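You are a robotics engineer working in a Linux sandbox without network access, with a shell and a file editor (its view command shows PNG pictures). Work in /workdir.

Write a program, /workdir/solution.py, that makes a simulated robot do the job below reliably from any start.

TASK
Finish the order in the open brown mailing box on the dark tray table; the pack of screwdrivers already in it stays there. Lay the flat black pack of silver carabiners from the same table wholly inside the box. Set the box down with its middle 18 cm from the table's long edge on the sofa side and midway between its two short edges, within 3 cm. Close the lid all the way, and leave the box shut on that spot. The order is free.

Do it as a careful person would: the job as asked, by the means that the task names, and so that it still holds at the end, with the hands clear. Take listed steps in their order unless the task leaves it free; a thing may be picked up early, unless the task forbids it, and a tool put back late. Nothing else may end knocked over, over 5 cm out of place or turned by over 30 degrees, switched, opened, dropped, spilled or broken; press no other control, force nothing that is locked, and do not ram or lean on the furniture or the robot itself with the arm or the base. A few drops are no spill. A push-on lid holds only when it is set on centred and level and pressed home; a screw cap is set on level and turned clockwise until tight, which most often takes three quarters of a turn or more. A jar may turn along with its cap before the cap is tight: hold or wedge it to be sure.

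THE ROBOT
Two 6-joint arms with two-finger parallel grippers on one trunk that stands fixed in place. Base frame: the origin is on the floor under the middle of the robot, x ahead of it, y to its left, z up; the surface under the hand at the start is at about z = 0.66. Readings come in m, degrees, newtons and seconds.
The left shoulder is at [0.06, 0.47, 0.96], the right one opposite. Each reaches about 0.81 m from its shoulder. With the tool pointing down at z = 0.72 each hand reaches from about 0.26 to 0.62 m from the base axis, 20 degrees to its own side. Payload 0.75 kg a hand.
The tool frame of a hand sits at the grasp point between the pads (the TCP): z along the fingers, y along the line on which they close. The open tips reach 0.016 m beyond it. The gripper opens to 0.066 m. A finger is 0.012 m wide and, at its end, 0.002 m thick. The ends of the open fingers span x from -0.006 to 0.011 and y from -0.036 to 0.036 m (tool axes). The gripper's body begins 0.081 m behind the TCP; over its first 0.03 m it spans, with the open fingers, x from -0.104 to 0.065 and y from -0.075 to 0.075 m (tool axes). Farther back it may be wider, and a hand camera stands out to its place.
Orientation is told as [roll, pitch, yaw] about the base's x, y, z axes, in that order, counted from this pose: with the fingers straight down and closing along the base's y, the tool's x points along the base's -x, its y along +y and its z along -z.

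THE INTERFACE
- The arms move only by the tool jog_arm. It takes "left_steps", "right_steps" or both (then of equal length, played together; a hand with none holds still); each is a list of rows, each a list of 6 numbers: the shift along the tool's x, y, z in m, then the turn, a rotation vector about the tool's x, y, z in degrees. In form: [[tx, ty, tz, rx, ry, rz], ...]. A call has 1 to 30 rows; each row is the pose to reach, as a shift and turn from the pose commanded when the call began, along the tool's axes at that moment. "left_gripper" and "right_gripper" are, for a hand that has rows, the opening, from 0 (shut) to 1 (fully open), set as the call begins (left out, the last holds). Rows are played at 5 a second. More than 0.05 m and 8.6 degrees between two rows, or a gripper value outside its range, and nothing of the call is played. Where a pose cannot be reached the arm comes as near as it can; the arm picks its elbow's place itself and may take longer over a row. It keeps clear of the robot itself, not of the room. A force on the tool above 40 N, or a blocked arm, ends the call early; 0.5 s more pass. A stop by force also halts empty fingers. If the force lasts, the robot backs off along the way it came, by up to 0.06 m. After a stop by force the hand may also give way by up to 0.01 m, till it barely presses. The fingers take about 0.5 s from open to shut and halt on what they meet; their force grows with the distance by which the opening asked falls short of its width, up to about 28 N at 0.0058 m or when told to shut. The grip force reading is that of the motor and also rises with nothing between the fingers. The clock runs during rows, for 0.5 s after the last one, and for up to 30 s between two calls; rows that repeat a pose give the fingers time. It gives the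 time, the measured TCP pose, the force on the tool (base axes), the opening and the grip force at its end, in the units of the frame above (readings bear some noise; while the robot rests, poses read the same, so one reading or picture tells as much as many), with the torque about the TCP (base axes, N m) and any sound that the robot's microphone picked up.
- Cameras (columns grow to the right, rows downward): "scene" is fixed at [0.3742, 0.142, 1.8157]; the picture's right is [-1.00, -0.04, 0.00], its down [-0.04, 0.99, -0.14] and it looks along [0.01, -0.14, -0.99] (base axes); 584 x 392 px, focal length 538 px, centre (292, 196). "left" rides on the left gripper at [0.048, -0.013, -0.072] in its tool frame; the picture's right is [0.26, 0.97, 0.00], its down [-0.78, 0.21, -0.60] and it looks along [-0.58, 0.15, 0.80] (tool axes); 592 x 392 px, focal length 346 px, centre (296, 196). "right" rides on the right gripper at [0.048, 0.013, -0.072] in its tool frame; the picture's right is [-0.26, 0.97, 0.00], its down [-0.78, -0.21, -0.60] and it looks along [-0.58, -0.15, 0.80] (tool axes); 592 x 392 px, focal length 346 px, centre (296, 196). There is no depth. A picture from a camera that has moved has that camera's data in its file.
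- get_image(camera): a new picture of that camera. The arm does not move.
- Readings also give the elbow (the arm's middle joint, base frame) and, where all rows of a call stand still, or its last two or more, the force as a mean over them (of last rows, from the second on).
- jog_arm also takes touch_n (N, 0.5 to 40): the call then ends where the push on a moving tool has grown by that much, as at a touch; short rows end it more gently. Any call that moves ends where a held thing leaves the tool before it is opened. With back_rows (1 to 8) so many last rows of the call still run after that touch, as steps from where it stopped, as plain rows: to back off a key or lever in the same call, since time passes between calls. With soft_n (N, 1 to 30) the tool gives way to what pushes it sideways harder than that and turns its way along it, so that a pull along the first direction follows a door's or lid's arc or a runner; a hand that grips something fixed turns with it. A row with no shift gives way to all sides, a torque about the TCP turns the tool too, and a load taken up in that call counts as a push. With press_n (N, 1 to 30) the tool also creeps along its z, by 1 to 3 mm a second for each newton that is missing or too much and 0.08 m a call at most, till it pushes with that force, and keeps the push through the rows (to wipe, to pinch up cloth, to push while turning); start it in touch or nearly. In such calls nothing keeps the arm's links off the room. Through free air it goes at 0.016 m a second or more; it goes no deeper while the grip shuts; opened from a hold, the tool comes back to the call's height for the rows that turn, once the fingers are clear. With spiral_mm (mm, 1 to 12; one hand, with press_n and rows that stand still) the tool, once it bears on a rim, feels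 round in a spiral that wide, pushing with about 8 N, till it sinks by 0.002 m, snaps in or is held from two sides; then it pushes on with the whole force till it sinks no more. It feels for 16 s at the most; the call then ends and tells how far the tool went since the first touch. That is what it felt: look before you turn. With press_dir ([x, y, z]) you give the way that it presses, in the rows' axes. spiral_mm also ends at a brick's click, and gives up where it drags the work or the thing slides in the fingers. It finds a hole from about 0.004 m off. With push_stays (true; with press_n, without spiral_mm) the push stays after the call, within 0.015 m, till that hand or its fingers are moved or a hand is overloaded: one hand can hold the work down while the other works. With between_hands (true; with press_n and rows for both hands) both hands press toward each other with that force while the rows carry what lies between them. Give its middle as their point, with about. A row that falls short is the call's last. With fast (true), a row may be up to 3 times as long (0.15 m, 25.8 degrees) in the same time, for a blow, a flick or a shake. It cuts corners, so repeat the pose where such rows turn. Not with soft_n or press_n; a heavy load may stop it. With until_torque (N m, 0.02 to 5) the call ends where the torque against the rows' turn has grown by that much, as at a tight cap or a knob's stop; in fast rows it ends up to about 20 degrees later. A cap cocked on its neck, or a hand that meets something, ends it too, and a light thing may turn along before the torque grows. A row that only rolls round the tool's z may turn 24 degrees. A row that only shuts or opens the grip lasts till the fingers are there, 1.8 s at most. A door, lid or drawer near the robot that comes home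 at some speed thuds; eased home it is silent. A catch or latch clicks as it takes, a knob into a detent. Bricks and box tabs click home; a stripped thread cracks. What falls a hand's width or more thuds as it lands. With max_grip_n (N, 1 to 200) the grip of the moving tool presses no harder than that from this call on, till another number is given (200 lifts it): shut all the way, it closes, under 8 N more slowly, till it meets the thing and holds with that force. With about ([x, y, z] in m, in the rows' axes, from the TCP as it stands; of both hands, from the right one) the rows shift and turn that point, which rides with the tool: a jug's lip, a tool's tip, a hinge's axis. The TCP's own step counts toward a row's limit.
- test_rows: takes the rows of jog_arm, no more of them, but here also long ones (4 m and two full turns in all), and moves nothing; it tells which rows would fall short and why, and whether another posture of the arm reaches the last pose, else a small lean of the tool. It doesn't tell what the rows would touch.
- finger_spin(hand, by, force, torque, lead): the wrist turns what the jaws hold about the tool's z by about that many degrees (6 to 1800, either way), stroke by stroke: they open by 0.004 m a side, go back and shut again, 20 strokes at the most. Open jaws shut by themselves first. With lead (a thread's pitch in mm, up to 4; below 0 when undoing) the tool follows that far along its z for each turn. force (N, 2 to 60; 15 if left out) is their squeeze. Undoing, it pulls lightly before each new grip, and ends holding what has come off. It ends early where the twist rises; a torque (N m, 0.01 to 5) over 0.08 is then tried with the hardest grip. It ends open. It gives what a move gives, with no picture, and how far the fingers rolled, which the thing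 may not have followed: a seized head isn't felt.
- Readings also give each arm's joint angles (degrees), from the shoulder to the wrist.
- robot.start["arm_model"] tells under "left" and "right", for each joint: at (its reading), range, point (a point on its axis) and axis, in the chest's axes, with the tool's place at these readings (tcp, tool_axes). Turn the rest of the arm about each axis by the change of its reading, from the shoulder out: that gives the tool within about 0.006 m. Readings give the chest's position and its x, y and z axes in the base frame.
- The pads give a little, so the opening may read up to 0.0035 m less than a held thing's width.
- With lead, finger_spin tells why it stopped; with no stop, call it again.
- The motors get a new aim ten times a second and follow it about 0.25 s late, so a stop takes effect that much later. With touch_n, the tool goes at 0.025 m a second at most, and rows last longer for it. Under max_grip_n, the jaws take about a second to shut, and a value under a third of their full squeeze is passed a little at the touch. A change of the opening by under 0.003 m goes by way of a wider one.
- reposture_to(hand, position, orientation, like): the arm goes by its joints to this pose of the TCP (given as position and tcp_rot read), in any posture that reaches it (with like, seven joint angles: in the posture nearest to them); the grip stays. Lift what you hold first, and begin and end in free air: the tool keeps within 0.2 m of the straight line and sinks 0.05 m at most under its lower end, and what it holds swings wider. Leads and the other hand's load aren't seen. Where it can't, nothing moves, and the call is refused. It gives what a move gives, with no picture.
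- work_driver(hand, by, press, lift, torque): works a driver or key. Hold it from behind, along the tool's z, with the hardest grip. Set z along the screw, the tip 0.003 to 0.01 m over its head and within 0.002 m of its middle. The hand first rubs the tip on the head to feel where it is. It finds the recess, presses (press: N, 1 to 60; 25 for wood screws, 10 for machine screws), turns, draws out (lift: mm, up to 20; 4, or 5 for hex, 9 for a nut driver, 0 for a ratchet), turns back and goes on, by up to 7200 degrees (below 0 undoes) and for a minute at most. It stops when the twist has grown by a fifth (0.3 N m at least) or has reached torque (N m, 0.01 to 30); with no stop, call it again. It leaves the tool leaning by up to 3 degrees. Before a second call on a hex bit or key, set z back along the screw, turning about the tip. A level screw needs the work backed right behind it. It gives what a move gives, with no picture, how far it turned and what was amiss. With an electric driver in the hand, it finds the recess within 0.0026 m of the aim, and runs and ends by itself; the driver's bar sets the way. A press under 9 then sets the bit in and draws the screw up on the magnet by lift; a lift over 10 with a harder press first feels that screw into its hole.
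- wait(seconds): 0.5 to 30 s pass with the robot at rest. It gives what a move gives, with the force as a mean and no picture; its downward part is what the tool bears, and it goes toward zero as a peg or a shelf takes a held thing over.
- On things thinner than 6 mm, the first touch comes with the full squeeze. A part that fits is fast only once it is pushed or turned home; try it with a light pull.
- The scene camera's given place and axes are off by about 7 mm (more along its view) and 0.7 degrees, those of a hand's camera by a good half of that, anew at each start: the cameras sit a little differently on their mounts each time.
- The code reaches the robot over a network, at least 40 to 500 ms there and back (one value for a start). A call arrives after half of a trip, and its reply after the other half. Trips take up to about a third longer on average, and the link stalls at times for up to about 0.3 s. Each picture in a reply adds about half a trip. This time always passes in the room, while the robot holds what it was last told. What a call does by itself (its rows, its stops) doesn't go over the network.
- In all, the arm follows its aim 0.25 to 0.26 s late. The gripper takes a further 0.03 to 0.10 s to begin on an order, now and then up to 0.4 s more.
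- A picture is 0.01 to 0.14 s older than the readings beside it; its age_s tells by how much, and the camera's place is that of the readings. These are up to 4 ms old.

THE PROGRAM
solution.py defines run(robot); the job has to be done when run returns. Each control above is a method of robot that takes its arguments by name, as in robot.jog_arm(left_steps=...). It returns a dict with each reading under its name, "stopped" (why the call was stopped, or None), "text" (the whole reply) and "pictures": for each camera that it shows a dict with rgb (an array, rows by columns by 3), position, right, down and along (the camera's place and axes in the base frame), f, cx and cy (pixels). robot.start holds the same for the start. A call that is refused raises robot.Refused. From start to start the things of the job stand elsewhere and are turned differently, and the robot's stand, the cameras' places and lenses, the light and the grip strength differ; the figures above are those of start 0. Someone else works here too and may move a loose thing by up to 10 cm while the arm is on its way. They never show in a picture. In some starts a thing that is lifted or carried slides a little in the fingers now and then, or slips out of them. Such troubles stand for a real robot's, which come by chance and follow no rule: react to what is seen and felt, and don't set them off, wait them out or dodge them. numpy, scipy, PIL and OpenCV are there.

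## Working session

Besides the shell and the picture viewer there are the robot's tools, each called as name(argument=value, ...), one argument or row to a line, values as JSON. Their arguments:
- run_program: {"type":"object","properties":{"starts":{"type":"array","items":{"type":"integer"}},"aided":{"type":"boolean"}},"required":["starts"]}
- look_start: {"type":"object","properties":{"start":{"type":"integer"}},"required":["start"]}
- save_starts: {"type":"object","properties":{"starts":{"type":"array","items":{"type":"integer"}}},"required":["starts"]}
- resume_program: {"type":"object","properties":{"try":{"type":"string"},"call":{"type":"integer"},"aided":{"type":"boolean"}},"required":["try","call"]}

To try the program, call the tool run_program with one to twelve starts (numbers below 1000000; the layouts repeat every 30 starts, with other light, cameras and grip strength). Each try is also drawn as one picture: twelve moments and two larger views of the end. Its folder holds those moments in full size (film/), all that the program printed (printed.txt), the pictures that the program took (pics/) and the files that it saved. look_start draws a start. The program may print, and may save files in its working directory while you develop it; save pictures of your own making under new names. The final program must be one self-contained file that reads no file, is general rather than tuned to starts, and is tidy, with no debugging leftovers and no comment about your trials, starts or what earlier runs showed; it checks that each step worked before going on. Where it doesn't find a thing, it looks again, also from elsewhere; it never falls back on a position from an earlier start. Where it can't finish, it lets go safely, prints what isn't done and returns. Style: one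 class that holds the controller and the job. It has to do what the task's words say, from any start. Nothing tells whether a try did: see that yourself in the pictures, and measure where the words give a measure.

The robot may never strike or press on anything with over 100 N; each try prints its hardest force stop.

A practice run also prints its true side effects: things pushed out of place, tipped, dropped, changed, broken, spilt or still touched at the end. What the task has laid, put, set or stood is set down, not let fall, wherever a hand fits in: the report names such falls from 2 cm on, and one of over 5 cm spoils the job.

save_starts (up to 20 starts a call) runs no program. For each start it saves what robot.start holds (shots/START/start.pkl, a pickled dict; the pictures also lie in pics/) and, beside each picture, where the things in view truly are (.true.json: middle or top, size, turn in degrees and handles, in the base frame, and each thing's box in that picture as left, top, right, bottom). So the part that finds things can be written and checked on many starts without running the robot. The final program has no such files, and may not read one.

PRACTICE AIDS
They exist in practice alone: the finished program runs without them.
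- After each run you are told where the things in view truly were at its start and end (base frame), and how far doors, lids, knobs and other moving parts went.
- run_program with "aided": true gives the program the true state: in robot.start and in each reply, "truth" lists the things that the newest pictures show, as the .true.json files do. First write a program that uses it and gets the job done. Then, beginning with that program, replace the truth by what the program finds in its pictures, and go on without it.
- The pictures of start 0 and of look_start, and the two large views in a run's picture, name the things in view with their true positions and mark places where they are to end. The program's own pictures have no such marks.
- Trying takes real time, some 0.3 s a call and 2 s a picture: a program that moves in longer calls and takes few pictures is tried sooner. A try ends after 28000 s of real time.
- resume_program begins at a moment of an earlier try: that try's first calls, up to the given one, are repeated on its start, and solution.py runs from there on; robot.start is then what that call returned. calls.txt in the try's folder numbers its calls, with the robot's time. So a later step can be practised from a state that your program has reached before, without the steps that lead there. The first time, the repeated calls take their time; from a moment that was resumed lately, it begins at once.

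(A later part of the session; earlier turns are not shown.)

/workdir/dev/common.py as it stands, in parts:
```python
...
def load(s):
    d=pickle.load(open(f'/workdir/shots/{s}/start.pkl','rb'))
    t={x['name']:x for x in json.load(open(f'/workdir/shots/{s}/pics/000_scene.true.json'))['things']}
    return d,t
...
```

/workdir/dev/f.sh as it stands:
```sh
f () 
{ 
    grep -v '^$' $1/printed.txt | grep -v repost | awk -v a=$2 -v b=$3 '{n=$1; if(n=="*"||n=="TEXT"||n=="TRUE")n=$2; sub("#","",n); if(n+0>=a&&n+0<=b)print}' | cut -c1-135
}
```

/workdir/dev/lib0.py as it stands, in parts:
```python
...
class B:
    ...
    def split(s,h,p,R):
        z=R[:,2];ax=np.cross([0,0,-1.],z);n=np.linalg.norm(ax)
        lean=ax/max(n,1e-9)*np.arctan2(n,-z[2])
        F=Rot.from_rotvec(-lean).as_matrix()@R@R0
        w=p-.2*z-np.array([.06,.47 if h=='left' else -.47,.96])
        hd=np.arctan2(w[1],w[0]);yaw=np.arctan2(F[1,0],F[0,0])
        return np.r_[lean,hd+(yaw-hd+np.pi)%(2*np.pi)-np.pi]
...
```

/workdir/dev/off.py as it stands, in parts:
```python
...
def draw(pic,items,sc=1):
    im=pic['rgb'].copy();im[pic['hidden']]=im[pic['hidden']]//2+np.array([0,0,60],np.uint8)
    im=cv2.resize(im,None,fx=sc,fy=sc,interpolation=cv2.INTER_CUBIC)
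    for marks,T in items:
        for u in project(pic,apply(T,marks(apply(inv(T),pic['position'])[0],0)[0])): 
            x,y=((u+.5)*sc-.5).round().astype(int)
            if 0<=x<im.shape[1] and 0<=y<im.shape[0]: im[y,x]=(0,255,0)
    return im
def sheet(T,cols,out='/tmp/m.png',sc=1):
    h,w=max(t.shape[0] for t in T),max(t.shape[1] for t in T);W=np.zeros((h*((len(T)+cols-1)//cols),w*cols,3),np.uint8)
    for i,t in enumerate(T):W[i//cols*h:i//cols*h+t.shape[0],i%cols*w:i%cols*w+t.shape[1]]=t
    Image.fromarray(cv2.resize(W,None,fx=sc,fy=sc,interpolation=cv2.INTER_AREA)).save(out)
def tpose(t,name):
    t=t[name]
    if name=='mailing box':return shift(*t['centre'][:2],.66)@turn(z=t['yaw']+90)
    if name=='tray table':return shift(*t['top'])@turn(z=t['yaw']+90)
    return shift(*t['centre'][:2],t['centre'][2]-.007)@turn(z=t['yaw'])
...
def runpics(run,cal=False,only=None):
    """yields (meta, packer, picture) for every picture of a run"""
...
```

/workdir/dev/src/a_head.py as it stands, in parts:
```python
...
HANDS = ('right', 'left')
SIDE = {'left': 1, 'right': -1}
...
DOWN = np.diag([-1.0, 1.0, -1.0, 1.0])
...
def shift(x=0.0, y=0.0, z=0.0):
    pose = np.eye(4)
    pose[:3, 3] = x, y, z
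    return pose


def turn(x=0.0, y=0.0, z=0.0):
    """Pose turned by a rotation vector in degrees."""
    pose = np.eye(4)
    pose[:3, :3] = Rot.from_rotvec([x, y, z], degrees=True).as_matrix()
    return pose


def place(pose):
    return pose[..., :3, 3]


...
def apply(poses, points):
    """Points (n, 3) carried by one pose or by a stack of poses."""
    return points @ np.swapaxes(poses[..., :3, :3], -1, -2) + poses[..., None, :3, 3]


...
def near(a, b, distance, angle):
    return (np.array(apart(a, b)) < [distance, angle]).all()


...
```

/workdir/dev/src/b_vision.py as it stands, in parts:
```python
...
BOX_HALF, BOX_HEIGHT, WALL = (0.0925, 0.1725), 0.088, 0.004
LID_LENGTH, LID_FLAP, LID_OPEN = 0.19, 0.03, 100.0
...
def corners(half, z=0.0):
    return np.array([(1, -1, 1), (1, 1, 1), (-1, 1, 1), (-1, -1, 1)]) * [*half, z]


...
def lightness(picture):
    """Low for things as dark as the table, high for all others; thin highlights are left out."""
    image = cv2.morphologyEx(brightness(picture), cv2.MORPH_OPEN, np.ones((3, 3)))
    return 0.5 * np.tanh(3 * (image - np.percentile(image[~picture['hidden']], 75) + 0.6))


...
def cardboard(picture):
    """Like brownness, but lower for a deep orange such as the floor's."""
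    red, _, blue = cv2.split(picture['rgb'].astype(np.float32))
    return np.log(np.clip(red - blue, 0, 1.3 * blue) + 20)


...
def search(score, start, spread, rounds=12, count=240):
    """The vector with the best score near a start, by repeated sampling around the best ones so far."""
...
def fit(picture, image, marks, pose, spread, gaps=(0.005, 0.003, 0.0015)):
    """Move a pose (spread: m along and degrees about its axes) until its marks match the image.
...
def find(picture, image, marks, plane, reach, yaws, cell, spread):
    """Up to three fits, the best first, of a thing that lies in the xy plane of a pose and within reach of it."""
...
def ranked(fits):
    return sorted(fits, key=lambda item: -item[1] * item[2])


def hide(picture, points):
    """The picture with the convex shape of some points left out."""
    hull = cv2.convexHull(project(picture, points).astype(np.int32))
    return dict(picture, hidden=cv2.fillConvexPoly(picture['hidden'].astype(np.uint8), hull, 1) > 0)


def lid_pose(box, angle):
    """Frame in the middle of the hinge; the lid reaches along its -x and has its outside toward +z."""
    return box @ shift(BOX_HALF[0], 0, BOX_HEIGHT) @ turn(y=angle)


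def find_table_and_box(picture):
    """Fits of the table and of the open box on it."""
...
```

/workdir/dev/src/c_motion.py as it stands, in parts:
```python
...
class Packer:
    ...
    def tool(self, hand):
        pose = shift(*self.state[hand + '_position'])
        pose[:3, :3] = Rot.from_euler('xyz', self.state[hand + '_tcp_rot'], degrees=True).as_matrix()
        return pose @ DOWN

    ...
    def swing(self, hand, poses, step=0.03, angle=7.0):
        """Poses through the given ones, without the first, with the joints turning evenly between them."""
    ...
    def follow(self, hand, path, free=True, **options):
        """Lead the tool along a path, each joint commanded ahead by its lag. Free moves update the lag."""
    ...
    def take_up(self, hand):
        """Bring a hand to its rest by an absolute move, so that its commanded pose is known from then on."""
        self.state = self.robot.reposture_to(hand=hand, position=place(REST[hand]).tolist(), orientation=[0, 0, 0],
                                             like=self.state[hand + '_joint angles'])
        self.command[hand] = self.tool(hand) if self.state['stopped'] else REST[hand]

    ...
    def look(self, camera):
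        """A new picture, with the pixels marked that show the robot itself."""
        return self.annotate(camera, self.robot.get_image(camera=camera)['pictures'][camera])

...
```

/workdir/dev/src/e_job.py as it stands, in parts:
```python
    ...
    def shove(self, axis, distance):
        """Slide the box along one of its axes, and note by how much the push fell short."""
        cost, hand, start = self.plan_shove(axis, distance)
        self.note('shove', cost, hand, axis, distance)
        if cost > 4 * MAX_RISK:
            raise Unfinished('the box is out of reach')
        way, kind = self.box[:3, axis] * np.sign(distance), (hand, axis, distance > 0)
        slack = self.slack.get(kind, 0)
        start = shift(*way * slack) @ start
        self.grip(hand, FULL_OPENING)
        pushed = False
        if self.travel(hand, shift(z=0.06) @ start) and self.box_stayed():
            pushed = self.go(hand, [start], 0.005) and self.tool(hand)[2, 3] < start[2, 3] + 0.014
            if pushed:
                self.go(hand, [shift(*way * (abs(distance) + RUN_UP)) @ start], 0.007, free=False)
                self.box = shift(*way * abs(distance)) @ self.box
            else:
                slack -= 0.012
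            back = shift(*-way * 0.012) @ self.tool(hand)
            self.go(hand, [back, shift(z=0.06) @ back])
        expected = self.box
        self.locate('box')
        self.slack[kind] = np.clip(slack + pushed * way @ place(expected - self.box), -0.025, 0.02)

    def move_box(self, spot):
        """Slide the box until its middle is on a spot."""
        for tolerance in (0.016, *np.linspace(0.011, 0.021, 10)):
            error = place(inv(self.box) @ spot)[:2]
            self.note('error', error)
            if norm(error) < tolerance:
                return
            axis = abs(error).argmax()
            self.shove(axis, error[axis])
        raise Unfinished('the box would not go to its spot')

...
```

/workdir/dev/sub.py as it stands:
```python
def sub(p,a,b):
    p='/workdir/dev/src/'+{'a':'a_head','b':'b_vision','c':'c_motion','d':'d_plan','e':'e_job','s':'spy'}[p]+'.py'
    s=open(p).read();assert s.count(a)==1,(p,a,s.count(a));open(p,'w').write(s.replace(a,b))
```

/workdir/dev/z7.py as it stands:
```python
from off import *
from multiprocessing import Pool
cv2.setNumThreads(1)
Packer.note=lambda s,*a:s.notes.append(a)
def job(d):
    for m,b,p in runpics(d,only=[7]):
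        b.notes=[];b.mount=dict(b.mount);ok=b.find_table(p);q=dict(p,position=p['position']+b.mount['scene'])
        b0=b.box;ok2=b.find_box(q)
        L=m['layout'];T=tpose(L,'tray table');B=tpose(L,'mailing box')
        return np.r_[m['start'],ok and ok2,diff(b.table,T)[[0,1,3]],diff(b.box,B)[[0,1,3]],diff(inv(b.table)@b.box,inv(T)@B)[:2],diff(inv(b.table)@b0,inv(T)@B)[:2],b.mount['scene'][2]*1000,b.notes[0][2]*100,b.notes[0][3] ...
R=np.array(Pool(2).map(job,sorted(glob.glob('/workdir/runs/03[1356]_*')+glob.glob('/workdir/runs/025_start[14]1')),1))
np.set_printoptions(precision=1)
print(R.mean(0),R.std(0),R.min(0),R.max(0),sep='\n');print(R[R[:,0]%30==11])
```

```bash
cd /workdir/dev; python3 - <<'E' &&
from sub import sub
sub('b','''((0.11, -0.3), (0.2, -0.21), (0.2, 0.21), (0.11, 0.3))''','''((0.115, -0.298), (0.203, -0.21), (0.203, 0.21), (0.115, 0.298))''')
E
time OMP_NUM_THREADS=1 OPENBLAS_NUM_THREADS=1 python3 z7.py; . ./f.sh; f ../runs/036_start1031 110 200
```

```text
[525.3   1.    2.5   1.5   0.2   2.7   1.6  -0.   -0.1  -0.2   1.1   0.1  -2.   63.   89.2  70.9]
[449.9   0.    1.4  10.3   0.6   1.4   9.9   0.4   1.    1.9   1.3   1.6   8.2   5.2   4.    9.7]
[ 11.    1.   -0.9 -21.1  -1.   -0.6 -18.6  -1.   -1.9  -7.4  -1.9  -5.  -23.5  53.9  76.4  53.8]
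[1031.     1.     6.3   32.     1.4    8.2   30.2    1.1    1.5    2.6    3.7    2.6   22.5   77.1   95.7   87.9]
[[  11.     1.     2.3    3.6    0.5    1.9    2.4    0.4   -1.1   -1.6    0.4   -0.     2.8   65.3   93.8   83.7]
 [  41.     1.    -0.3   -7.8    1.     0.9  -11.2    0.5   -1.5   -5.    -1.6   -3.8   22.5   57.2   81.9   67.2]
 [ 131.     1.     2.1   -8.3    1.3    2.8   -7.6    0.4    1.1   -2.6    0.6   -2.1    9.2   65.1   90.3   84.9]
 [1001.     1.     0.6    9.8   -0.2    3.6    4.6   -0.1   -1.6   -5.5   -0.    -4.    -2.9   77.1   90.    67.4]
 [1031.     1.     2.6   -7.1   -1.     8.2  -14.6   -0.7   -1.3   -7.4   -1.3   -5.     1.7   58.5   89.    63.1]]
  #110 t306 left to [0.24 0.5  1.1 ] err mm [-1.5  0.   0.4] 0.6 deg F [2.9, 0.1, -8.0] op 0.0 
* 112 box [0.404 0.318 0.660 y40 t0] 0.488 1.000 
  #114 t314 left to [0.448 0.36  0.814] err mm [ 5.4 -1.   1.8] 0.9 deg F [-8.4, 3.2, 3.7] op 0.0 
  #115 t318 left to [0.448 0.36  0.789] err mm [ 0.3 -0.  -1.3] 0.8 deg F [1.6, -0.5, 6.4] op 0.0 
  TEXT 116 ['heard: thud']
  #117 t323 left to [0.448 0.36  0.814] err mm [ 0.3 -0.4 -5.2] 0.6 deg F [-0.3, -0.6, -9.0] op 0.0 
* 117 press 0.092 
  #119 t329 left to [0.355 0.277 0.814] err mm [ 0.2 -0.2 -6.2] 0.7 deg F [11.9, -7.8, -6.5] op 0.0 
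  #120 t334 left to [0.355 0.277 0.762] err mm [ 0.6 -0.2  5.2] 0.7 deg F [-5.5, 2.5, 34.5] op 0.0 
  #122 t340 left to [0.355 0.277 0.814] err mm [ 0.1  1.1 -5.5] 1.1 deg F [-0.2, 0.2, -11.0] op 0.0 
* 122 press 0.091 
  #123 t344 left to [0.24 0.5  1.1 ] err mm [-1.3 -1.9 -2. ] 0.5 deg F [3.2, 0.4, -6.5] op 0.0 
* 125 box [0.402 0.316 0.660 y41 t0] 0.416 1.000 
* 125 error [-0.1138  0.1181] 
* 125 shove 0.135 left 1 0.118 
  #127 t354 left to [0.556 0.161 0.784] err mm [-1.9  0.3 -1.6] 0.4 deg F [3.6, -2.7, 4.5] op 0.0655 
* 128 box [0.391 0.343 0.660 y40 t0] 0.487 0.529 
  #129 t361 left to [0.24 0.5  1.1 ] err mm [-1.1  1.2  2.2] 0.9 deg F [9.3, 2.2, 5.3] op 0.0655 
* 131 box [0.402 0.316 0.660 y41 t0] 0.410 1.000 
* 131 error [-0.1137  0.118 ] 
* 131 shove 0.136 left 1 0.118 
  #133 t370 left to [0.556 0.161 0.784] err mm [-0.6  0.2 -1.8] 0.2 deg F [3.3, -2.0, 4.4] op 0.0655 
* 134 box [0.391 0.342 0.660 y40 t0] 0.483 0.529 
  #135 t374 left to [0.556 0.161 0.724] err mm [-1.2  0.8 -2. ] 0.6 deg F [-16.9, 9.7, 6.9] op 0.0655 
  #136 t380 left to [0.46  0.274 0.724] err mm [ 5.7 -3.5  1.5] 0.8 deg F [13.8, -8.1, -7.7] op 0.0655 
  #137 t382 left to [0.473 0.261 0.786] err mm [ 0.6  0.3 -1.4] 0.5 deg F [7.4, -4.3, -9.3] op 0.0655 
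  #138 t387 left to [0.24 0.5  1.1 ] err mm [1.9 0.7 5.1] 1.3 deg F [9.9, 0.3, 5.8] op 0.0655 
* 140 box [0.322 0.412 0.660 y40 t0] 0.460 0.977 
* 140 error [-0.1157 -0.0073] 
* 140 shove 0.044 left 0 -0.116 
  #142 t395 left to [0.413 0.502 0.784] err mm [5.6 0.7 3.5] 1.1 deg F [1.3, 0.8, 6.1] op 0.0655 
* 143 box [0.327 0.417 0.660 y42 t0] 0.570 0.868 
  #144 t399 left to [0.413 0.502 0.724] err mm [5.9 1.7 4.1] 1.2 deg F [-2.3, 2.9, 11.5] op 0.0655 
  #145 t405 left to [0.302 0.407 0.724] err mm [11.3 -1.6  3.1] 1.7 deg F [11.8, 1.5, -5.4] op 0.0657 
  #146 t407 left to [0.323 0.414 0.787] err mm [-0.   1.3 -0.8] 0.1 deg F [8.6, -1.7, -11.6] op 0.0655 
  #147 t412 left to [0.24 0.5  1.1 ] err mm [-3.5 -1.  -1.7] 0.3 deg F [3.2, -1.1, -6.8] op 0.0655 
* 149 box [0.215 0.309 0.660 y44 t0] 0.932 0.661 
* 149 error [ 0.0332 -0.0002] 
* 149 shove 1101190.249 left 0 0.033 
real	3m22.384s
user	5m22.263s
sys	1m14.849s
```

```bash
cd /workdir/dev; python3 - <<'E' && ./mk.sh j1.py
from sub import sub
sub('e','''place(expected - self.box), -0.025, 0.02)''','''place(expected - self.box), -0.035, 0.02)''')
sub('e','''        """Slide the box until its middle is on a spot."""
        for tolerance in (0.016, *np.linspace(0.011, 0.021, 10)):''','''        """Slide the box until its middle is on a spot. Long pushes on the shut box stop short: it cannot be pulled."""
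        for tolerance in (0.016, *np.linspace(0.011, 0.021, 12)):''')
sub('e','''            self.shove(axis, error[axis])
''','''            reserve = 0.028 * (abs(error[axis]) > 0.05 and not self.lid_open)
            self.shove(axis, error[axis] - np.copysign(reserve, error[axis]))
''')
E
```

```text
(no output)
```

run_program(
  starts=[1031,1061,1091,1121,1151,1181,1211,1241],
)

```text
start 1031: the program ran to its end; ended at 505 s after 183 calls; force stops 0; side effects: none; picture: runs/037_start1031/film.png
truly, at the start (base frame, m): carabiner pack middle [0.276, 0.165, 0.667], turned -132.0 degrees; mailing box middle [0.325, 0.407, 0.704], turned -45.0 degrees; tray table top [0.252, 0.323, 0.66], turned -45.0 degrees; mailing box lid middle [0.403, 0.485, 0.855], turned to 100.0 degrees (shut 0.0, open 100.0); tape measure card middle [0.548, -0.689, 0.806], turned -45.0 degrees; tape measure middle [0.514, -0.722, 0.822], turned -45.0 degrees; tape measure middle [0.656, -0.581, 0.822], turned -45.0 degrees; tape measure card middle [0.689, -0.548, 0.806], turned -45.0 degrees
truly, at the end (base frame, m): carabiner pack middle [0.288, 0.306, 0.699], turned -138.0 degrees; mailing box middle [0.266, 0.341, 0.704], turned -48.0 degrees; mailing box lid middle [0.255, 0.331, 0.748], turned to 0.1 degrees (shut 0.0, open 100.0); blue-cord bungee jar middle [0.375, -0.862, 0.907], turned -45.0 degrees; strapped blue-cord bungee bundle middle [0.375, -0.862, 0.894], turned 43.0 degrees
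truly, parts that move: mailing box lid turns from 0 (shut) to 100 (open) degrees: 100 at the start, -0 to 100 on the way, 0.1 at the end

start 1061: the program ran to its end; ended at 38 s after 15 calls; force stops 0; side effects: none; picture: runs/037_start1061/film.png
truly, at the start (base frame, m): carabiner pack middle [0.276, 0.165, 0.667], turned -132.0 degrees; mailing box middle [0.325, 0.407, 0.704], turned -45.0 degrees; tray table top [0.252, 0.323, 0.66], turned -45.0 degrees; mailing box lid middle [0.403, 0.485, 0.855], turned to 100.0 degrees (shut 0.0, open 100.0); screwdriver pack middle [0.324, 0.406, 0.678], turned 45.0 degrees
truly, at the end (base frame, m): carabiner pack middle [0.276, 0.165, 0.667], turned -132.0 degrees; mailing box middle [0.325, 0.407, 0.704], turned -45.0 degrees; tray table top [0.252, 0.323, 0.66], turned -45.0 degrees; mailing box lid middle [0.403, 0.485, 0.855], turned to 100.0 degrees (shut 0.0, open 100.0); blue-cord bungee jar middle [0.375, -0.862, 0.907], turned -45.0 degrees; strapped blue-cord bungee bundle middle [0.375, -0.862, 0.894], turned 43.0 degrees; tape measure middle [0.514, -0.722, 0.822], turned -45.0 degrees
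truly, parts that move: mailing box lid turns from 0 (shut) to 100 (open) degrees: 100 at the start, 100 to 100 on the way, 100 at the end

start 1091: the program ran to its end; ended at 455 s after 166 calls; force stops 0; side effects: none; picture: runs/037_start1091/film.png
truly, at the start (base frame, m): carabiner pack middle [0.276, 0.165, 0.667], turned -132.0 degrees; mailing box middle [0.325, 0.407, 0.704], turned -45.0 degrees; tray table top [0.252, 0.323, 0.66], turned -45.0 degrees; mailing box lid middle [0.403, 0.485, 0.855], turned to 100.0 degrees (shut 0.0, open 100.0); screwdriver pack middle [0.324, 0.406, 0.678], turned 45.0 degrees
truly, at the end (base frame, m): carabiner pack middle [0.309, 0.283, 0.699], turned -136.0 degrees; mailing box middle [0.271, 0.329, 0.704], turned -46.0 degrees; mailing box lid middle [0.261, 0.318, 0.748], turned to -0.0 degrees (shut 0.0, open 100.0); blue-cord bungee jar middle [0.375, -0.862, 0.907], turned -45.0 degrees; strapped blue-cord bungee bundle middle [0.375, -0.862, 0.894], turned 43.0 degrees
truly, parts that move: mailing box lid turns from 0 (shut) to 100 (open) degrees: 100 at the start, -0 to 100 on the way, -0 at the end

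start 1121: the program ran to its end; ended at 468 s after 185 calls; force stops 0; side effects: none; picture: runs/037_start1121/film.png
truly, at the start (base frame, m): carabiner pack middle [0.276, 0.165, 0.667], turned -132.0 degrees; mailing box middle [0.325, 0.407, 0.704], turned -45.0 degrees; tray table top [0.252, 0.323, 0.66], turned -45.0 degrees; mailing box lid middle [0.403, 0.485, 0.855], turned to 100.0 degrees (shut 0.0, open 100.0); tape measure card middle [0.548, -0.689, 0.806], turned -45.0 degrees; tape measure middle [0.514, -0.722, 0.822], turned -45.0 degrees; tape measure middle [0.656, -0.581, 0.822], turned -45.0 degrees; tape measure card middle [0.689, -0.548, 0.806], turned -45.0 degrees; screwdriver pack middle [0.324, 0.406, 0.678], turned 45.0 degrees
truly, at the end (base frame, m): carabiner pack middle [0.288, 0.315, 0.699], turned -136.0 degrees; mailing box middle [0.269, 0.347, 0.704], turned -47.0 degrees; mailing box lid middle [0.258, 0.337, 0.748], turned to 0.0 degrees (shut 0.0, open 100.0); blue-cord bungee jar middle [0.375, -0.862, 0.907], turned -45.0 degrees; strapped blue-cord bungee bundle middle [0.375, -0.862, 0.894], turned 43.0 degrees
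truly, parts that move: mailing box lid turns from 0 (shut) to 100 (open) degrees: 100 at the start, -0 to 100 on the way, 0 at the end

start 1151: the program ran to its end; ended at 483 s after 188 calls; force stops 1, the hardest at 40 N; side effects: none; picture: runs/037_start1151/film.png
truly, at the start (base frame, m): carabiner pack middle [0.276, 0.166, 0.667], turned -132.0 degrees; mailing box middle [0.325, 0.407, 0.704], turned -45.0 degrees; tray table top [0.252, 0.323, 0.66], turned -45.0 degrees; mailing box lid middle [0.403, 0.485, 0.855], turned to 100.0 degrees (shut 0.0, open 100.0)
truly, at the end (base frame, m): carabiner pack middle [0.303, 0.292, 0.699], turned -137.0 degrees; mailing box middle [0.266, 0.34, 0.704], turned -47.0 degrees; mailing box lid middle [0.256, 0.329, 0.748], turned to 0.0 degrees (shut 0.0, open 100.0); blue-cord bungee jar middle [0.376, -0.862, 0.907], turned -45.0 degrees; strapped blue-cord bungee bundle middle [0.376, -0.862, 0.894], turned 43.0 degrees
truly, parts that move: mailing box lid turns from 0 (shut) to 100 (open) degrees: 100 at the start, -0 to 100 on the way, 0 at the end

start 1181: the program ran to its end; ended at 427 s after 154 calls; force stops 0; side effects: none; picture: runs/037_start1181/film.png
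truly, at the start (base frame, m): carabiner pack middle [0.276, 0.165, 0.667], turned -132.0 degrees; mailing box middle [0.325, 0.407, 0.704], turned -45.0 degrees; tray table top [0.252, 0.323, 0.66], turned -45.0 degrees; mailing box lid middle [0.403, 0.485, 0.855], turned to 100.0 degrees (shut 0.0, open 100.0); screwdriver pack middle [0.324, 0.406, 0.678], turned 45.0 degrees
truly, at the end (base frame, m): carabiner pack middle [0.309, 0.289, 0.699], turned -137.0 degrees; mailing box middle [0.272, 0.335, 0.704], turned -46.0 degrees; tray table top [0.252, 0.323, 0.66], turned -45.0 degrees; mailing box lid middle [0.262, 0.324, 0.748], turned to 0.0 degrees (shut 0.0, open 100.0); blue-cord bungee jar middle [0.375, -0.862, 0.907], turned -45.0 degrees; strapped blue-cord bungee bundle middle [0.375, -0.862, 0.894], turned 43.0 degrees
truly, parts that move: mailing box lid turns from 0 (shut) to 100 (open) degrees: 100 at the start, -0 to 100 on the way, 0 at the end

start 1211: the program ran to its end; ended at 584 s after 203 calls; force stops 0; side effects: none; picture: runs/037_start1211/film.png
truly, at the start (base frame, m): carabiner pack middle [0.276, 0.165, 0.667], turned -132.0 degrees; mailing box middle [0.325, 0.407, 0.704], turned -45.0 degrees; tray table top [0.252, 0.323, 0.66], turned -45.0 degrees; mailing box lid middle [0.403, 0.485, 0.855], turned to 100.0 degrees (shut 0.0, open 100.0); tape measure card middle [0.548, -0.689, 0.806], turned -45.0 degrees; tape measure middle [0.514, -0.722, 0.822], turned -45.0 degrees; tape measure middle [0.656, -0.581, 0.822], turned -45.0 degrees; tape measure card middle [0.689, -0.548, 0.806], turned -45.0 degrees
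truly, at the end (base frame, m): carabiner pack middle [0.31, 0.285, 0.699], turned -136.0 degrees; mailing box middle [0.272, 0.33, 0.704], turned -46.0 degrees; mailing box lid middle [0.261, 0.32, 0.748], turned to 0.0 degrees (shut 0.0, open 100.0); blue-cord bungee jar middle [0.375, -0.862, 0.907], turned -45.0 degrees; strapped blue-cord bungee bundle middle [0.375, -0.862, 0.894], turned 43.0 degrees
truly, parts that move: mailing box lid turns from 0 (shut) to 100 (open) degrees: 100 at the start, -0 to 100 on the way, 0 at the end

start 1241: the program ran to its end; ended at 432 s after 164 calls; force stops 0; side effects: none; picture: runs/037_start1241/film.png
truly, at the start (base frame, m): carabiner pack middle [0.276, 0.165, 0.667], turned -132.0 degrees; mailing box middle [0.325, 0.407, 0.704], turned -45.0 degrees; tray table top [0.252, 0.323, 0.66], turned -45.0 degrees; mailing box lid middle [0.403, 0.485, 0.855], turned to 100.0 degrees (shut 0.0, open 100.0); tape measure card middle [0.548, -0.689, 0.806], turned -45.0 degrees; tape measure middle [0.514, -0.722, 0.822], turned -45.0 degrees; tape measure middle [0.656, -0.581, 0.822], turned -45.0 degrees; tape measure card middle [0.689, -0.548, 0.806], turned -45.0 degrees; screwdriver pack middle [0.324, 0.406, 0.678], turned 45.0 degrees
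truly, at the end (base frame, m): carabiner pack middle [0.305, 0.29, 0.699], turned -137.0 degrees; mailing box middle [0.268, 0.337, 0.704], turned -47.0 degrees; mailing box lid middle [0.257, 0.327, 0.748], turned to 0.0 degrees (shut 0.0, open 100.0); blue-cord bungee jar middle [0.375, -0.862, 0.907], turned -45.0 degrees; strapped blue-cord bungee bundle middle [0.375, -0.862, 0.894], turned 43.0 degrees
truly, parts that move: mailing box lid turns from 0 (shut) to 100 (open) degrees: 100 at the start, -0 to 100 on the way, 0 at the end
```

```bash
cd /workdir/dev; python3 s.py 037; . ./f.sh; f ../runs/037_start1061 0 20; grep Stopped ../runs/037_start1061/printed.txt; cat > z6.py <<'E'
from off import *
T=[]
for m,b,p in runpics(sys.argv[1],only=[7,8]):
    t,bx=find_table_and_box(p);print(t[1:],bx[1:],p['position'],place(t[0]),place(bx[0]))
    T.append(draw(p,[(table_marks,t[0]),(wall_marks,bx[0])],2))
sheet(T[:1],1)
E
python3 z6.py ../runs/037_start1061
```

```text
1031 drag9:l2 o19 lay24:l Yl-100 lay35:l Xl+20 lay46:l Yl+40 lay57:l Yl+20 lay68:l o19 a Yl-64 Xl-44 Xl+14 lid !138 thud p92 p92 Yl+118 Xl-49 Yl+30 Xl-22 | b0.57 p0.61 s0.53
1061 <<Stopped: the box was not found. Not done: lay the carab>> | b0.18
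1091 drag9:l2 o1 lay25:l Yl-120 lay36:l Xl+20 lay47:l Yl+20 lay58:l o7 a a Xl-55 Yl-56 lid !121 thud p92 p92 Yl+114 Xl-41 Yl+29 Xl-31 | b0.55 p0.59 s0.51
1121 drag9:l2 o12 lay28:l Yl-100 lay39:l Xl+20 lay50:l Yl+20 lay61:l o12 a Xl-53 Yl-42 Xl+10 lid !131 thud p92 p93 Yl+101 Xl-34 Yl+29 Xl-29 Yl+13 | b0.64 p0.64 s0.56
1151 drag9:l2 drag19:l8 o12 drag34:l2 o12 lay49:l Yl-120 lay60:l Xl+20 lay71:l o15 a a Xl-48 Xl+17 Yl-13 lid !143 thud p92 !147FORCE p92 Yl+101 Xl-35 Yl+30 Xl-22 | b0.69 p0.65 s0.54
1181 drag9:l2 o4 lay24:l Yl-100 lay35:l Xl+20 lay46:l o6 a a Xl-62 Yl-46 lid !109 thud p92 p92 Yl+108 Xl-41 Yl+28 Xl-27 | b0.60 p0.62 s0.55
1211 drag9:l2 o17 lay24:l Yl-120 lay35:l Xl+20 lay46:l Yl+40 lay57:l Xl+20 lay68:l Yl+20 lay79:l o16 a Yl-68 Xl-59 Yl+19 Xl+22 lid !158 thud p92 p93 Yl+115 Xl-38 Yl+28 Xl-27 | b0.46 p0.56 s0.56
1241 drag9:l2 o10 lay25:l Yl-100 lay36:l Xl+20 lay47:l o14 a a Xl-63 Yl-46 Yl-11 lid p93 p92 Yl+109 Xl-45 Xl-24 Yl+15 | b0.60 p0.59 s0.53
  #1 t6 right to [ 0.24 -0.5   1.1 ] err mm [-2.9 -1.4 -0.9] 1.7 deg F [8.4, -0.6, 8.0] op 0.066 
* 3 mount [-0.004   0.      0.0058] 0.872 
  #4 t10 left to [0.24 0.5  1.1 ] err mm [-2.3 -1.3 -0.2] 0.6 deg F [9.9, 0.5, 5.3] op 0.066 
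* 6 mount [ 0.0023 -0.0013 -0.0017] 0.921 
* 7 table [0.558 -0.584 0.661 y-44 t0] 0.475 0.533 
* 8 box [0.555 -0.470 0.660 y-44 t0] 0.266 1.000 
* 9 box [0.555 -0.470 0.660 y-44 t0] 0.264 1.000 
  #10 t27 right to [ 0.24 -0.17  1.1 ] err mm [-0.2  0.6 -0.6] 0.4 deg F [-7.1, -13.1, -10.6] op 0.066 
* 12 box [0.539 -0.460 0.660 y-45 t0] 0.234 0.599 
  #13 t35 left to [0.24 0.17 1.1 ] err mm [-2.   0.7 -1.8] 0.4 deg F [-8.1, 12.1, -9.8] op 0.066 
* 15 box [0.615 -0.214 0.660 y-42 t0] 0.184 0.277 
Stopped: the box was not found. Not done: lay the carabiners in the box; close the lid; set the box on its spot; clear the hands.
Stopped: the box was not found. Not done: lay the carabiners in the box; close the lid; set the box on its spot; clear the hands.
(np.float64(0.47507277402010833), np.float64(0.44594594594594594)) (np.float64(0.5330695448250606), np.float64(0.9914529914529915)) [-0.106  0.337  2.122] [ 0.558 -0.584  0.661] [ 0.549 -0.47   0.664]
(np.float64(0.4789865217136063), np.float64(0.44256756756756754)) (np.float64(0.5275635226019497), np.float64(0.9914529914529915)) [-0.099  0.335  2.118] [ 0.56  -0.583  0.667] [ 0.555 -0.471  0.664]
```

View /tmp/m.png

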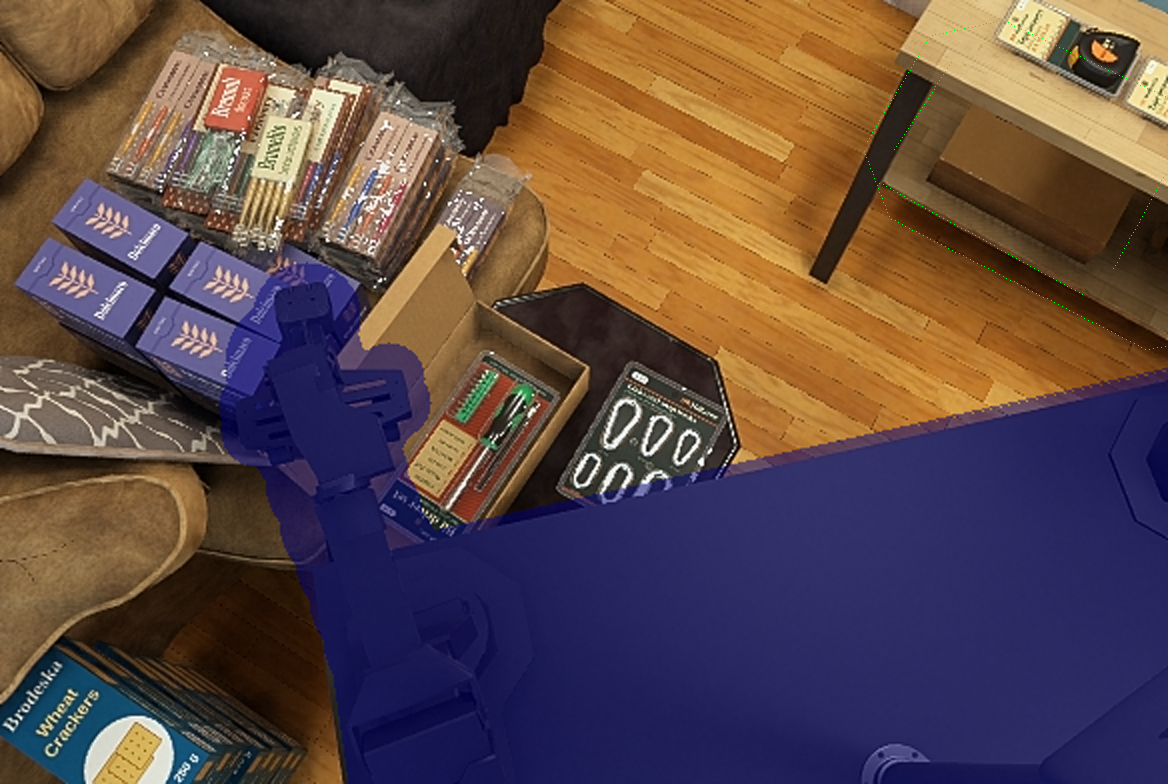

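```bash
cd /workdir/dev; python3 - <<'E'
import glob,re
import numpy as np
o=[]
for d in sorted(glob.glob('/workdir/runs/03[3567]_*')):
    L=[l for l in open(d+'/printed.txt') if l.strip()]
    idx=[i for i,l in enumerate(L) if ' press ' in l and l[0]=='*']
    if len(idx)<2:continue
    seg=[l for l in L[idx[0]:idx[1]] if l.startswith('  #')]
    l=seg[-2];e=re.search(r'err mm \[(.*?)\]',l).group(1).split();F=re.search(r'F \[(.*?)\]',l).group(1).split(',')
    o.append((int(d.split('start')[-1]),float(e[2]),float(F[2]),round(1000*(float(L[idx[1]].split()[-1])-float(L[idx[0]].split()[-1]))),'click' in ''.join(L[idx[0]:idx[1]]),'thud' in ''.join(L[idx[0]-4:idx[0]]),'thud' in ''.join(L[idx[0]:idx[1]])))
print(*sorted(o,key=lambda x:x[2]),sep=' ')
E
cat > z5.py <<'E'
from off import *
from multiprocessing import Pool
cv2.setNumThreads(1)
def job(d):
    for m,b,p in runpics(d,only=[7]):
        l=lightness(p);B=tpose(m['layout'],'mailing box');boxes=[]
        for x,y in product((.25,.6),(-.36,0,.36)):
            boxes+=find(p,(cardboard(p)+l)/2,wall_marks,shift(x,y,.66),.2,range(-66,67,3),.005,(.008,.008,.004,0,0,2))
        o=[]
        for box in sorted(boxes,key=lambda b:-b[1]*b[2]**.5)[:5]:
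            body = [apply(box[0], corners(np.add(BOX_HALF, 0.008), z)) for z in (0, BOX_HEIGHT)]
            lid_edge = apply(lid_pose(box[0], LID_OPEN) @ shift(-LID_LENGTH), corners((0.01, BOX_HALF[1] + 0.008), 0.01))
            q=hide(p, np.vstack([*body, lid_edge]))
            t = find(q, l, table_marks, box[0], 0.22, range(-45, 46, 3),0.005, (0.008, 0.008, 0.008, 0, 0, 2))[0]
            r=fit(p,cardboard(p),box_marks,box[0],(.004,.004,0,0,0,1),(.004,.002))
            o.append((near(box[0],B,.05,5),box[1],box[2],t[1],t[2],r[1]))
        return m['start'],p['position'],np.array(o)
R=Pool(2).map(job,sorted(glob.glob('/workdir/runs/03[13567]_*')+glob.glob('/workdir/runs/025_start[14]1')),1)
pickle.dump(R,open('z5.pkl','wb'))
for s,c,o in R:
    if s%30==11:print(s,c,o[0],o[1])
E
time OMP_NUM_THREADS=1 OPENBLAS_NUM_THREADS=1 python3 z5.py
```

```text
(1151, 7.0, -1.1, 0, False, True, False) (132, 18.8, -0.3, 11, False, False, False) (117, 1.4, 8.7, -6, False, False, False) (1009, -0.2, 10.6, -7, False, False, True) (125, 0.9, 11.2, -6, False, False, True) (1021, 2.8, 12.9, -4, False, False, True) (1022, 2.5, 13.4, -4, False, False, False) (1007, 5.5, 13.6, -2, False, False, True) (1017, -0.0, 13.8, -6, False, False, False) (126, -0.0, 14.4, -7, False, False, False) (120, 1.7, 14.5, -6, False, False, False) (1010, 3.4, 15.7, -4, False, False, False) (1016, 5.5, 16.3, -1, False, True, False) (1014, 0.7, 16.5, -5, False, False, False) (1013, 6.5, 16.6, 0, False, True, False) (1015, 4.3, 17.2, -2, False, False, False) (1012, 2.7, 17.5, -3, False, False, False) (121, 3.8, 17.8, -3, False, False, False) (122, 3.5, 18.4, -3, False, False, False) (1011, 3.1, 18.4, -4, False, False, False) (1002, 3.4, 19.0, -3, False, False, False) (124, 2.6, 19.1, -5, False, False, False) (123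, 3.2, 19.3, -4, False, False, False) (1004, 2.0, 19.4, -5, False, False, False) (1019, 2.2, 19.5, -4, False, False, True) (1005, 2.5, 19.6, -4, False, False, False) (118, 4.8, 20.0, -2, False, False, False) (1003, 4.9, 20.0, -3, False, False, False) (127, 5.1, 20.4, -2, False, False, False) (119, 4.6, 20.7, -3, False, False, False) (1008, 5.7, 21.1, -1, False, False, True) (1006, 4.9, 21.7, -3, False, False, False) (1020, 5.2, 22.0, -1, False, True, False) (1018, 3.3, 22.4, -3, False, False, False) (1211, 6.4, 24.8, 1, False, True, False) (1181, 6.3, 24.9, 0, False, True, False) (1031, 6.3, 26.9, 0, False, True, False) (1091, 6.5, 28.1, 0, False, True, False) (1121, 6.4, 30.7, 1, False, True, False) (131, 7.3, 32.3, 1, False, True, False) (1241, 5.1, 34.0, -1, False, False, False) (1001, 6.4, 34.4, 0, False, False, False) (1031, 5.2, 34.5, -1, False, True, False)
11 [0.417 0.129 1.948] [1.    0.938 0.915 0.653 0.368 0.837] [0.    0.642 0.761 0.127 0.493 0.494]
41 [ 0.612 -0.     1.898] [1.    0.819 0.983 0.572 0.416 0.672] [0.    0.757 0.641 0.26  0.591 0.543]
131 [0.458 0.256 1.778] [1.    0.903 0.932 0.651 0.405 0.849] [0.    0.552 1.    0.635 0.419 0.462]
1001 [ 0.473 -0.113  1.919] [1.    0.9   0.923 0.771 0.368 0.674] [0.    0.599 0.769 0.347 0.554 0.509]
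1031 [ 0.6   -0.11   1.889] [1.    0.89  0.932 0.585 0.372 0.631] [0.    0.591 0.744 0.293 0.615 0.438]
1031 [ 0.6   -0.11   1.889] [1.    0.89  0.932 0.583 0.372 0.631] [0.    0.591 0.744 0.293 0.615 0.439]
1061 [-0.106  0.337  2.122] [1.    0.81  0.564 0.902 0.26  0.61 ] [0.    0.533 0.991 0.475 0.446 0.272]
1091 [-0.01  -0.006  1.738] [1.    0.727 0.667 0.864 0.291 0.64 ] [0.    0.54  0.906 0.091 0.74  0.362]
1121 [ 0.539 -0.06   1.915] [1.    0.882 0.957 0.618 0.385 0.673] [0.    0.566 0.821 0.269 0.568 0.457]
1151 [0.378 0.031 1.762] [1.    0.906 0.897 0.701 0.368 0.691] [0.    0.542 0.778 0.387 0.578 0.381]
1181 [0.546 0.173 1.741] [1.    0.842 1.    0.533 0.432 0.702] [0.    0.723 0.521 0.239 0.659 0.479]
1211 [-0.066 -0.091  1.865] [1.    0.714 0.641 0.762 0.287 0.616] [0.    0.473 0.957 0.348 0.52  0.284]
1241 [ 0.484 -0.191  1.897] [1.    0.84  0.915 0.729 0.368 0.628] [0.    0.498 0.795 0.4   0.598 0.359]
real	4m20.096s
user	6m51.671s
sys	1m42.391s
```

```bash
cd /workdir/dev; python3 - <<'E'
import pickle,numpy as np
R=pickle.load(open('z5.pkl','rb'))
for n,f in dict(b=lambda o:o[:,1]*o[:,2],bs=lambda o:o[:,1]*o[:,2]**.5,sum=lambda o:o[:,1]+o[:,3],sums=lambda o:o[:,1]*o[:,2]**.5+o[:,3]*o[:,4]**.5,cur=lambda o:o[:,1]*o[:,2]+o[:,3]).items():
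    m=sorted((round(float(f(o)[o[:,0]==1].max()/f(o)[o[:,0]==0].max()),2),s) for s,c,o in R)
    print(n,m[:6])
T=np.array([o[o[:,0]==1][0] for s,c,o in R]);F=np.vstack([o[o[:,0]==0] for s,c,o in R])
print(T.min(0));print(F[(F[:,3]>.45)].round(2))
E
```

```text
b [(0.86, 1061), (0.99, 1091), (1.01, 1211), (1.22, 1002), (1.37, 1009), (1.43, 105)]
bs [(1.15, 1061), (1.16, 1091), (1.19, 118), (1.22, 1002), (1.24, 1211), (1.34, 41)]
sum [(1.07, 113), (1.13, 1008), (1.18, 1013), (1.2, 118), (1.21, 112), (1.22, 1211)]
sums [(1.18, 1211), (1.24, 1091), (1.26, 1061), (1.28, 109), (1.3, 1016), (1.33, 118)]
cur [(1.05, 1211), (1.1, 1091), (1.26, 131), (1.27, 109), (1.28, 1016), (1.29, 1010)]
[1.         0.71400319 0.56410256 0.53299475 0.26013514 0.53770294]
[[0.   0.47 1.   0.55 0.36 0.43]
 [0.   0.43 1.   0.64 0.38 0.31]
 [0.   0.49 1.   0.61 0.75 0.29]
 [0.   0.49 1.   0.61 0.75 0.29]
 [0.   0.62 0.83 0.56 0.66 0.54]
 [0.   0.39 1.   0.63 0.76 0.25]
 [0.   0.39 1.   0.65 0.73 0.31]
 [0.   0.63 1.   0.45 0.78 0.44]
 [0.   0.63 1.   0.45 0.78 0.44]
 [0.   0.58 1.   0.68 0.76 0.42]
 [0.   0.49 1.   0.54 0.7  0.4 ]
 [0.   0.37 1.   0.63 0.74 0.28]
 [0.   0.4  1.   0.59 0.74 0.3 ]
 [0.   0.44 1.   0.56 0.51 0.35]
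 [0.   0.39 1.   0.65 0.53 0.27]
 [0.   0.58 0.92 0.48 0.76 0.45]
 [0.   0.54 1.   0.48 0.76 0.44]
 [0.   0.46 1.   0.6  0.76 0.37]
 [0.   0.46 1.   0.6  0.73 0.37]
 [0.   0.4  1.   0.56 0.49 0.24]
 [0.   0.36 1.   0.67 0.49 0.2 ]
 [0.   0.65 0.5  0.55 0.69 0.28]
 [0.   0.46 1.   0.68 0.73 0.34]
 [0.   0.46 1.   0.74 0.76 0.27]
 [0.   0.53 1.   0.54 0.73 0.34]
 [0.   0.46 1.   0.63 0.73 0.33]
 [0.   0.5  1.   0.54 0.76 0.37]
 [0.   0.48 1.   0.59 0.75 0.4 ]
 [0.   0.48 1.   0.66 0.76 0.37]
 [0.   0.55 1.   0.46 0.78 0.43]
 [0.   0.51 1.   0.58 0.76 0.33]
 [0.   0.49 1.   0.6  0.5  0.3 ]
 [0.   0.48 1.   0.57 0.76 0.29]
 [0.   0.57 1.   0.45 0.72 0.4 ]
 [0.   0.57 1.   0.45 0.72 0.4 ]
 [0.   0.49 1.   0.63 0.75 0.34]
 [0.   0.49 1.   0.68 0.72 0.33]
 [0.   0.38 1.   0.75 0.77 0.28]
 [0.   0.46 1.   0.65 0.47 0.27]
 [0.   0.55 1.   0.63 0.42 0.46]
 [0.   0.45 1.   0.61 0.36 0.37]
 [0.   0.51 1.   0.73 0.74 0.36]
 [0.   0.45 1.   0.48 0.46 0.34]
 [0.   0.35 1.   0.58 0.45 0.25]
 [0.   0.34 1.   0.58 0.45 0.26]
 [0.   0.52 1.   0.57 0.75 0.35]
 [0.   0.52 1.   0.57 0.75 0.32]
 [0.   0.47 1.   0.48 0.67 0.42]
 [0.   0.52 1.   0.6  0.76 0.35]
 [0.   0.52 1.   0.6  0.76 0.35]
 [0.   0.47 1.   0.57 0.73 0.37]
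 [0.   0.46 1.   0.6  0.74 0.25]
 [0.   0.55 1.   0.6  0.77 0.36]
 [0.   0.55 1.   0.6  0.77 0.36]
 [0.   0.54 1.   0.64 0.74 0.49]
 [0.   0.48 1.   0.57 0.72 0.45]
 [0.   0.89 0.28 0.52 0.24 0.51]
 [0.   0.86 0.29 0.52 0.24 0.51]
 [0.   0.53 1.   0.7  0.49 0.32]
 [0.   0.49 1.   0.58 0.44 0.33]
 [0.   0.4  1.   0.69 0.47 0.3 ]
 [0.   0.39 1.   0.69 0.47 0.3 ]
 [0.   0.49 1.   0.59 0.48 0.29]
 [0.   0.44 1.   0.53 0.42 0.31]
 [0.   0.41 1.   0.59 0.46 0.31]
 [0.   0.45 1.   0.57 0.45 0.29]
 [0.   0.37 1.   0.64 0.47 0.22]
 [0.   0.33 1.   0.64 0.47 0.22]
 [0.   0.52 1.   0.6  0.76 0.33]
 [0.   0.47 1.   0.53 0.73 0.35]
 [0.   0.44 1.   0.56 0.62 0.27]
 [0.   0.44 1.   0.55 0.6  0.33]
 [0.   0.43 1.   0.55 0.6  0.33]
 [0.   0.52 1.   0.56 0.76 0.37]
 [0.   0.55 1.   0.68 0.76 0.35]
 [0.   0.54 0.96 0.48 0.77 0.46]
 [0.   0.46 1.   0.52 0.72 0.35]
 [0.   0.5  1.   0.71 0.77 0.31]
 [0.   0.46 1.   0.65 0.75 0.33]
 [0.   0.44 0.68 0.51 0.7  0.29]
 [0.   0.47 1.   0.64 0.77 0.29]
 [0.   0.46 1.   0.6  0.76 0.33]
 [0.   0.42 1.   0.58 0.76 0.31]
 [0.   0.57 0.85 0.63 0.67 0.45]
 [0.   0.48 1.   0.65 0.75 0.28]
 [0.   0.38 1.   0.63 0.74 0.29]
 [0.   0.52 1.   0.59 0.76 0.33]
 [0.   0.41 1.   0.59 0.76 0.33]
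 [0.   0.38 1.   0.56 0.39 0.26]
 [0.   0.38 1.   0.56 0.39 0.26]
 [0.   0.53 0.99 0.48 0.45 0.27]
 [0.   0.42 0.91 0.84 0.3  0.26]
 [0.   0.47 1.   0.48 0.38 0.36]
 [0.   0.63 0.45 0.48 0.24 0.46]
 [0.   0.44 1.   0.51 0.38 0.34]
 [0.   0.45 0.88 0.76 0.28 0.29]
 [0.   0.44 1.   0.61 0.35 0.35]]
```

```bash
cd /workdir/dev; grep -n "^LOOKOUT" src/*.py; python3 - <<'E' && ./mk.sh j1.py
from sub import sub
sub('a','''LOOKOUT = {''','''ASIDE = {hand: shift(0.14, 0.635 * SIDE[hand], 1.1) @ turn(z=55 * SIDE[hand]) @ DOWN for hand in HANDS}
LOOKOUT = {''')
sub('b','''def ranked(fits):
    return sorted(fits, key=lambda item: -item[1] * item[2])
''','''def ranked(fits):
    return sorted(fits, key=lambda item: -item[1] * item[2])


def merit(*fits):
    """How well fits match, of things that may be half hidden."""
    return sum(score * np.sqrt(share) for _, score, share in fits)
''')
sub('b','''    for box in ranked(boxes)[:3]:''','''    for box in sorted(boxes, key=merit)[-3:]:''')
sub('b','''key=lambda pair: pair[0][1] + pair[1][1] * pair[1][2])''','''key=lambda pair: merit(*pair))''')
sub('e','''        return min(table[1], box[1]) > 0.45''','''        return table[1] > 0.45 and box[1] > 0.65''')
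sub('e','''    def views(self):''','''    def overview(self):
        """A picture from the scene camera, for which an arm that might hide the table is swung aside."""
        hands = [hand for hand in HANDS if self.table is None or self.table[1, 3] * SIDE[hand] > 0.18]
        for hand in hands:
            self.follow(hand, self.swing(hand, [self.tool(hand), ASIDE[hand]]), free=False)
        picture = self.look('scene')
        for hand in hands:
            self.take_up(hand)
        return picture

    def views(self):''')
sub('e','''            yield self.look('scene')
''','''            yield self.overview()
''')
sub('e','''hinge - 0.006)''','''hinge - 0.003)''')
E
```

```text
src/a_head.py:98:LOOKOUT = {hand: shift(0.24, 0.17 * SIDE[hand], 1.1) @ turn(z=-20 * SIDE[hand]) @ turn(y=15) @ DOWN for hand in HANDS}
```

save_starts(
  starts=[1271,1301,1331,1361,1391,1421,1451,1481,1511,1541,1571,1601,1631,1661,1691,1721,1751,1781,1811,1841],
)

```text
shots/1271: start.pkl, pics/000_scene.true.json, pics/000_right.true.json, pics/000_left.true.json
shots/1301: start.pkl, pics/000_scene.true.json, pics/000_right.true.json, pics/000_left.true.json
shots/1331: start.pkl, pics/000_scene.true.json, pics/000_right.true.json, pics/000_left.true.json
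shots/1361: start.pkl, pics/000_scene.true.json, pics/000_right.true.json, pics/000_left.true.json
shots/1391: start.pkl, pics/000_scene.true.json, pics/000_right.true.json, pics/000_left.true.json
shots/1421: start.pkl, pics/000_scene.true.json, pics/000_right.true.json, pics/000_left.true.json
shots/1451: start.pkl, pics/000_scene.true.json, pics/000_right.true.json, pics/000_left.true.json
shots/1481: start.pkl, pics/000_scene.true.json, pics/000_right.true.json, pics/000_left.true.json
shots/1511: start.pkl, pics/000_scene.true.json, pics/000_right.true.json, pics/000_left.true.json
shots/1541: start.pkl, pics/000_scene.true.json, pics/000_right.true.json, pics/000_left.true.json
shots/1571: start.pkl, pics/000_scene.true.json, pics/000_right.true.json, pics/000_left.true.json
shots/1601: start.pkl, pics/000_scene.true.json, pics/000_right.true.json, pics/000_left.true.json
shots/1631: start.pkl, pics/000_scene.true.json, pics/000_right.true.json, pics/000_left.true.json
shots/1661: start.pkl, pics/000_scene.true.json, pics/000_right.true.json, pics/000_left.true.json
shots/1691: start.pkl, pics/000_scene.true.json, pics/000_right.true.json, pics/000_left.true.json
shots/1721: start.pkl, pics/000_scene.true.json, pics/000_right.true.json, pics/000_left.true.json
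shots/1751: start.pkl, pics/000_scene.true.json, pics/000_right.true.json, pics/000_left.true.json
shots/1781: start.pkl, pics/000_scene.true.json, pics/000_right.true.json, pics/000_left.true.json
shots/1811: start.pkl, pics/000_scene.true.json, pics/000_right.true.json, pics/000_left.true.json
shots/1841: start.pkl, pics/000_scene.true.json, pics/000_right.true.json, pics/000_left.true.json
```

```bash
cd /workdir/dev; python3 - <<'E'
import pickle,numpy as np
for s in range(1271,1842,30):
    p=pickle.load(open(f'/workdir/shots/{s}/start.pkl','rb'))['pictures']['scene'];print(s,np.round(p['position'],2),round(p['f']),end=' | ')
E
```

```text
1271 [ 0.33 -0.05  1.94] 538 | 1301 [0.23 0.07 1.79] 382 | 1331 [ 0.27 -0.    1.77] 528 | 1361 [-0.   0.2  1.9] 520 | 1391 [ 0.36 -0.01  1.95] 538 | 1421 [0.03 0.19 1.79] 538 | 1451 [-0.11  0.12  1.74] 538 | 1481 [ 0.18 -0.18  1.91] 484 | 1511 [ 0.6  -0.2   1.87] 538 | 1541 [0.02 0.18 1.91] 528 | 1571 [ 0.62 -0.04  1.9 ] 538 | 1601 [ 0.29 -0.03  1.95] 520 | 1631 [0.21 0.11 1.8 ] 476 | 1661 [-0.06  0.16  1.88] 523 | 1691 [ 0.58 -0.21  1.87] 538 | 1721 [ 0.29 -0.15  1.92] 527 | 1751 [0.   0.15 1.91] 521 | 1781 [ 0.46 -0.15  2.06] 538 | 1811 [0.55 0.01 1.92] 538 | 1841 [ 0.32 -0.13  1.93] 538 | 
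```

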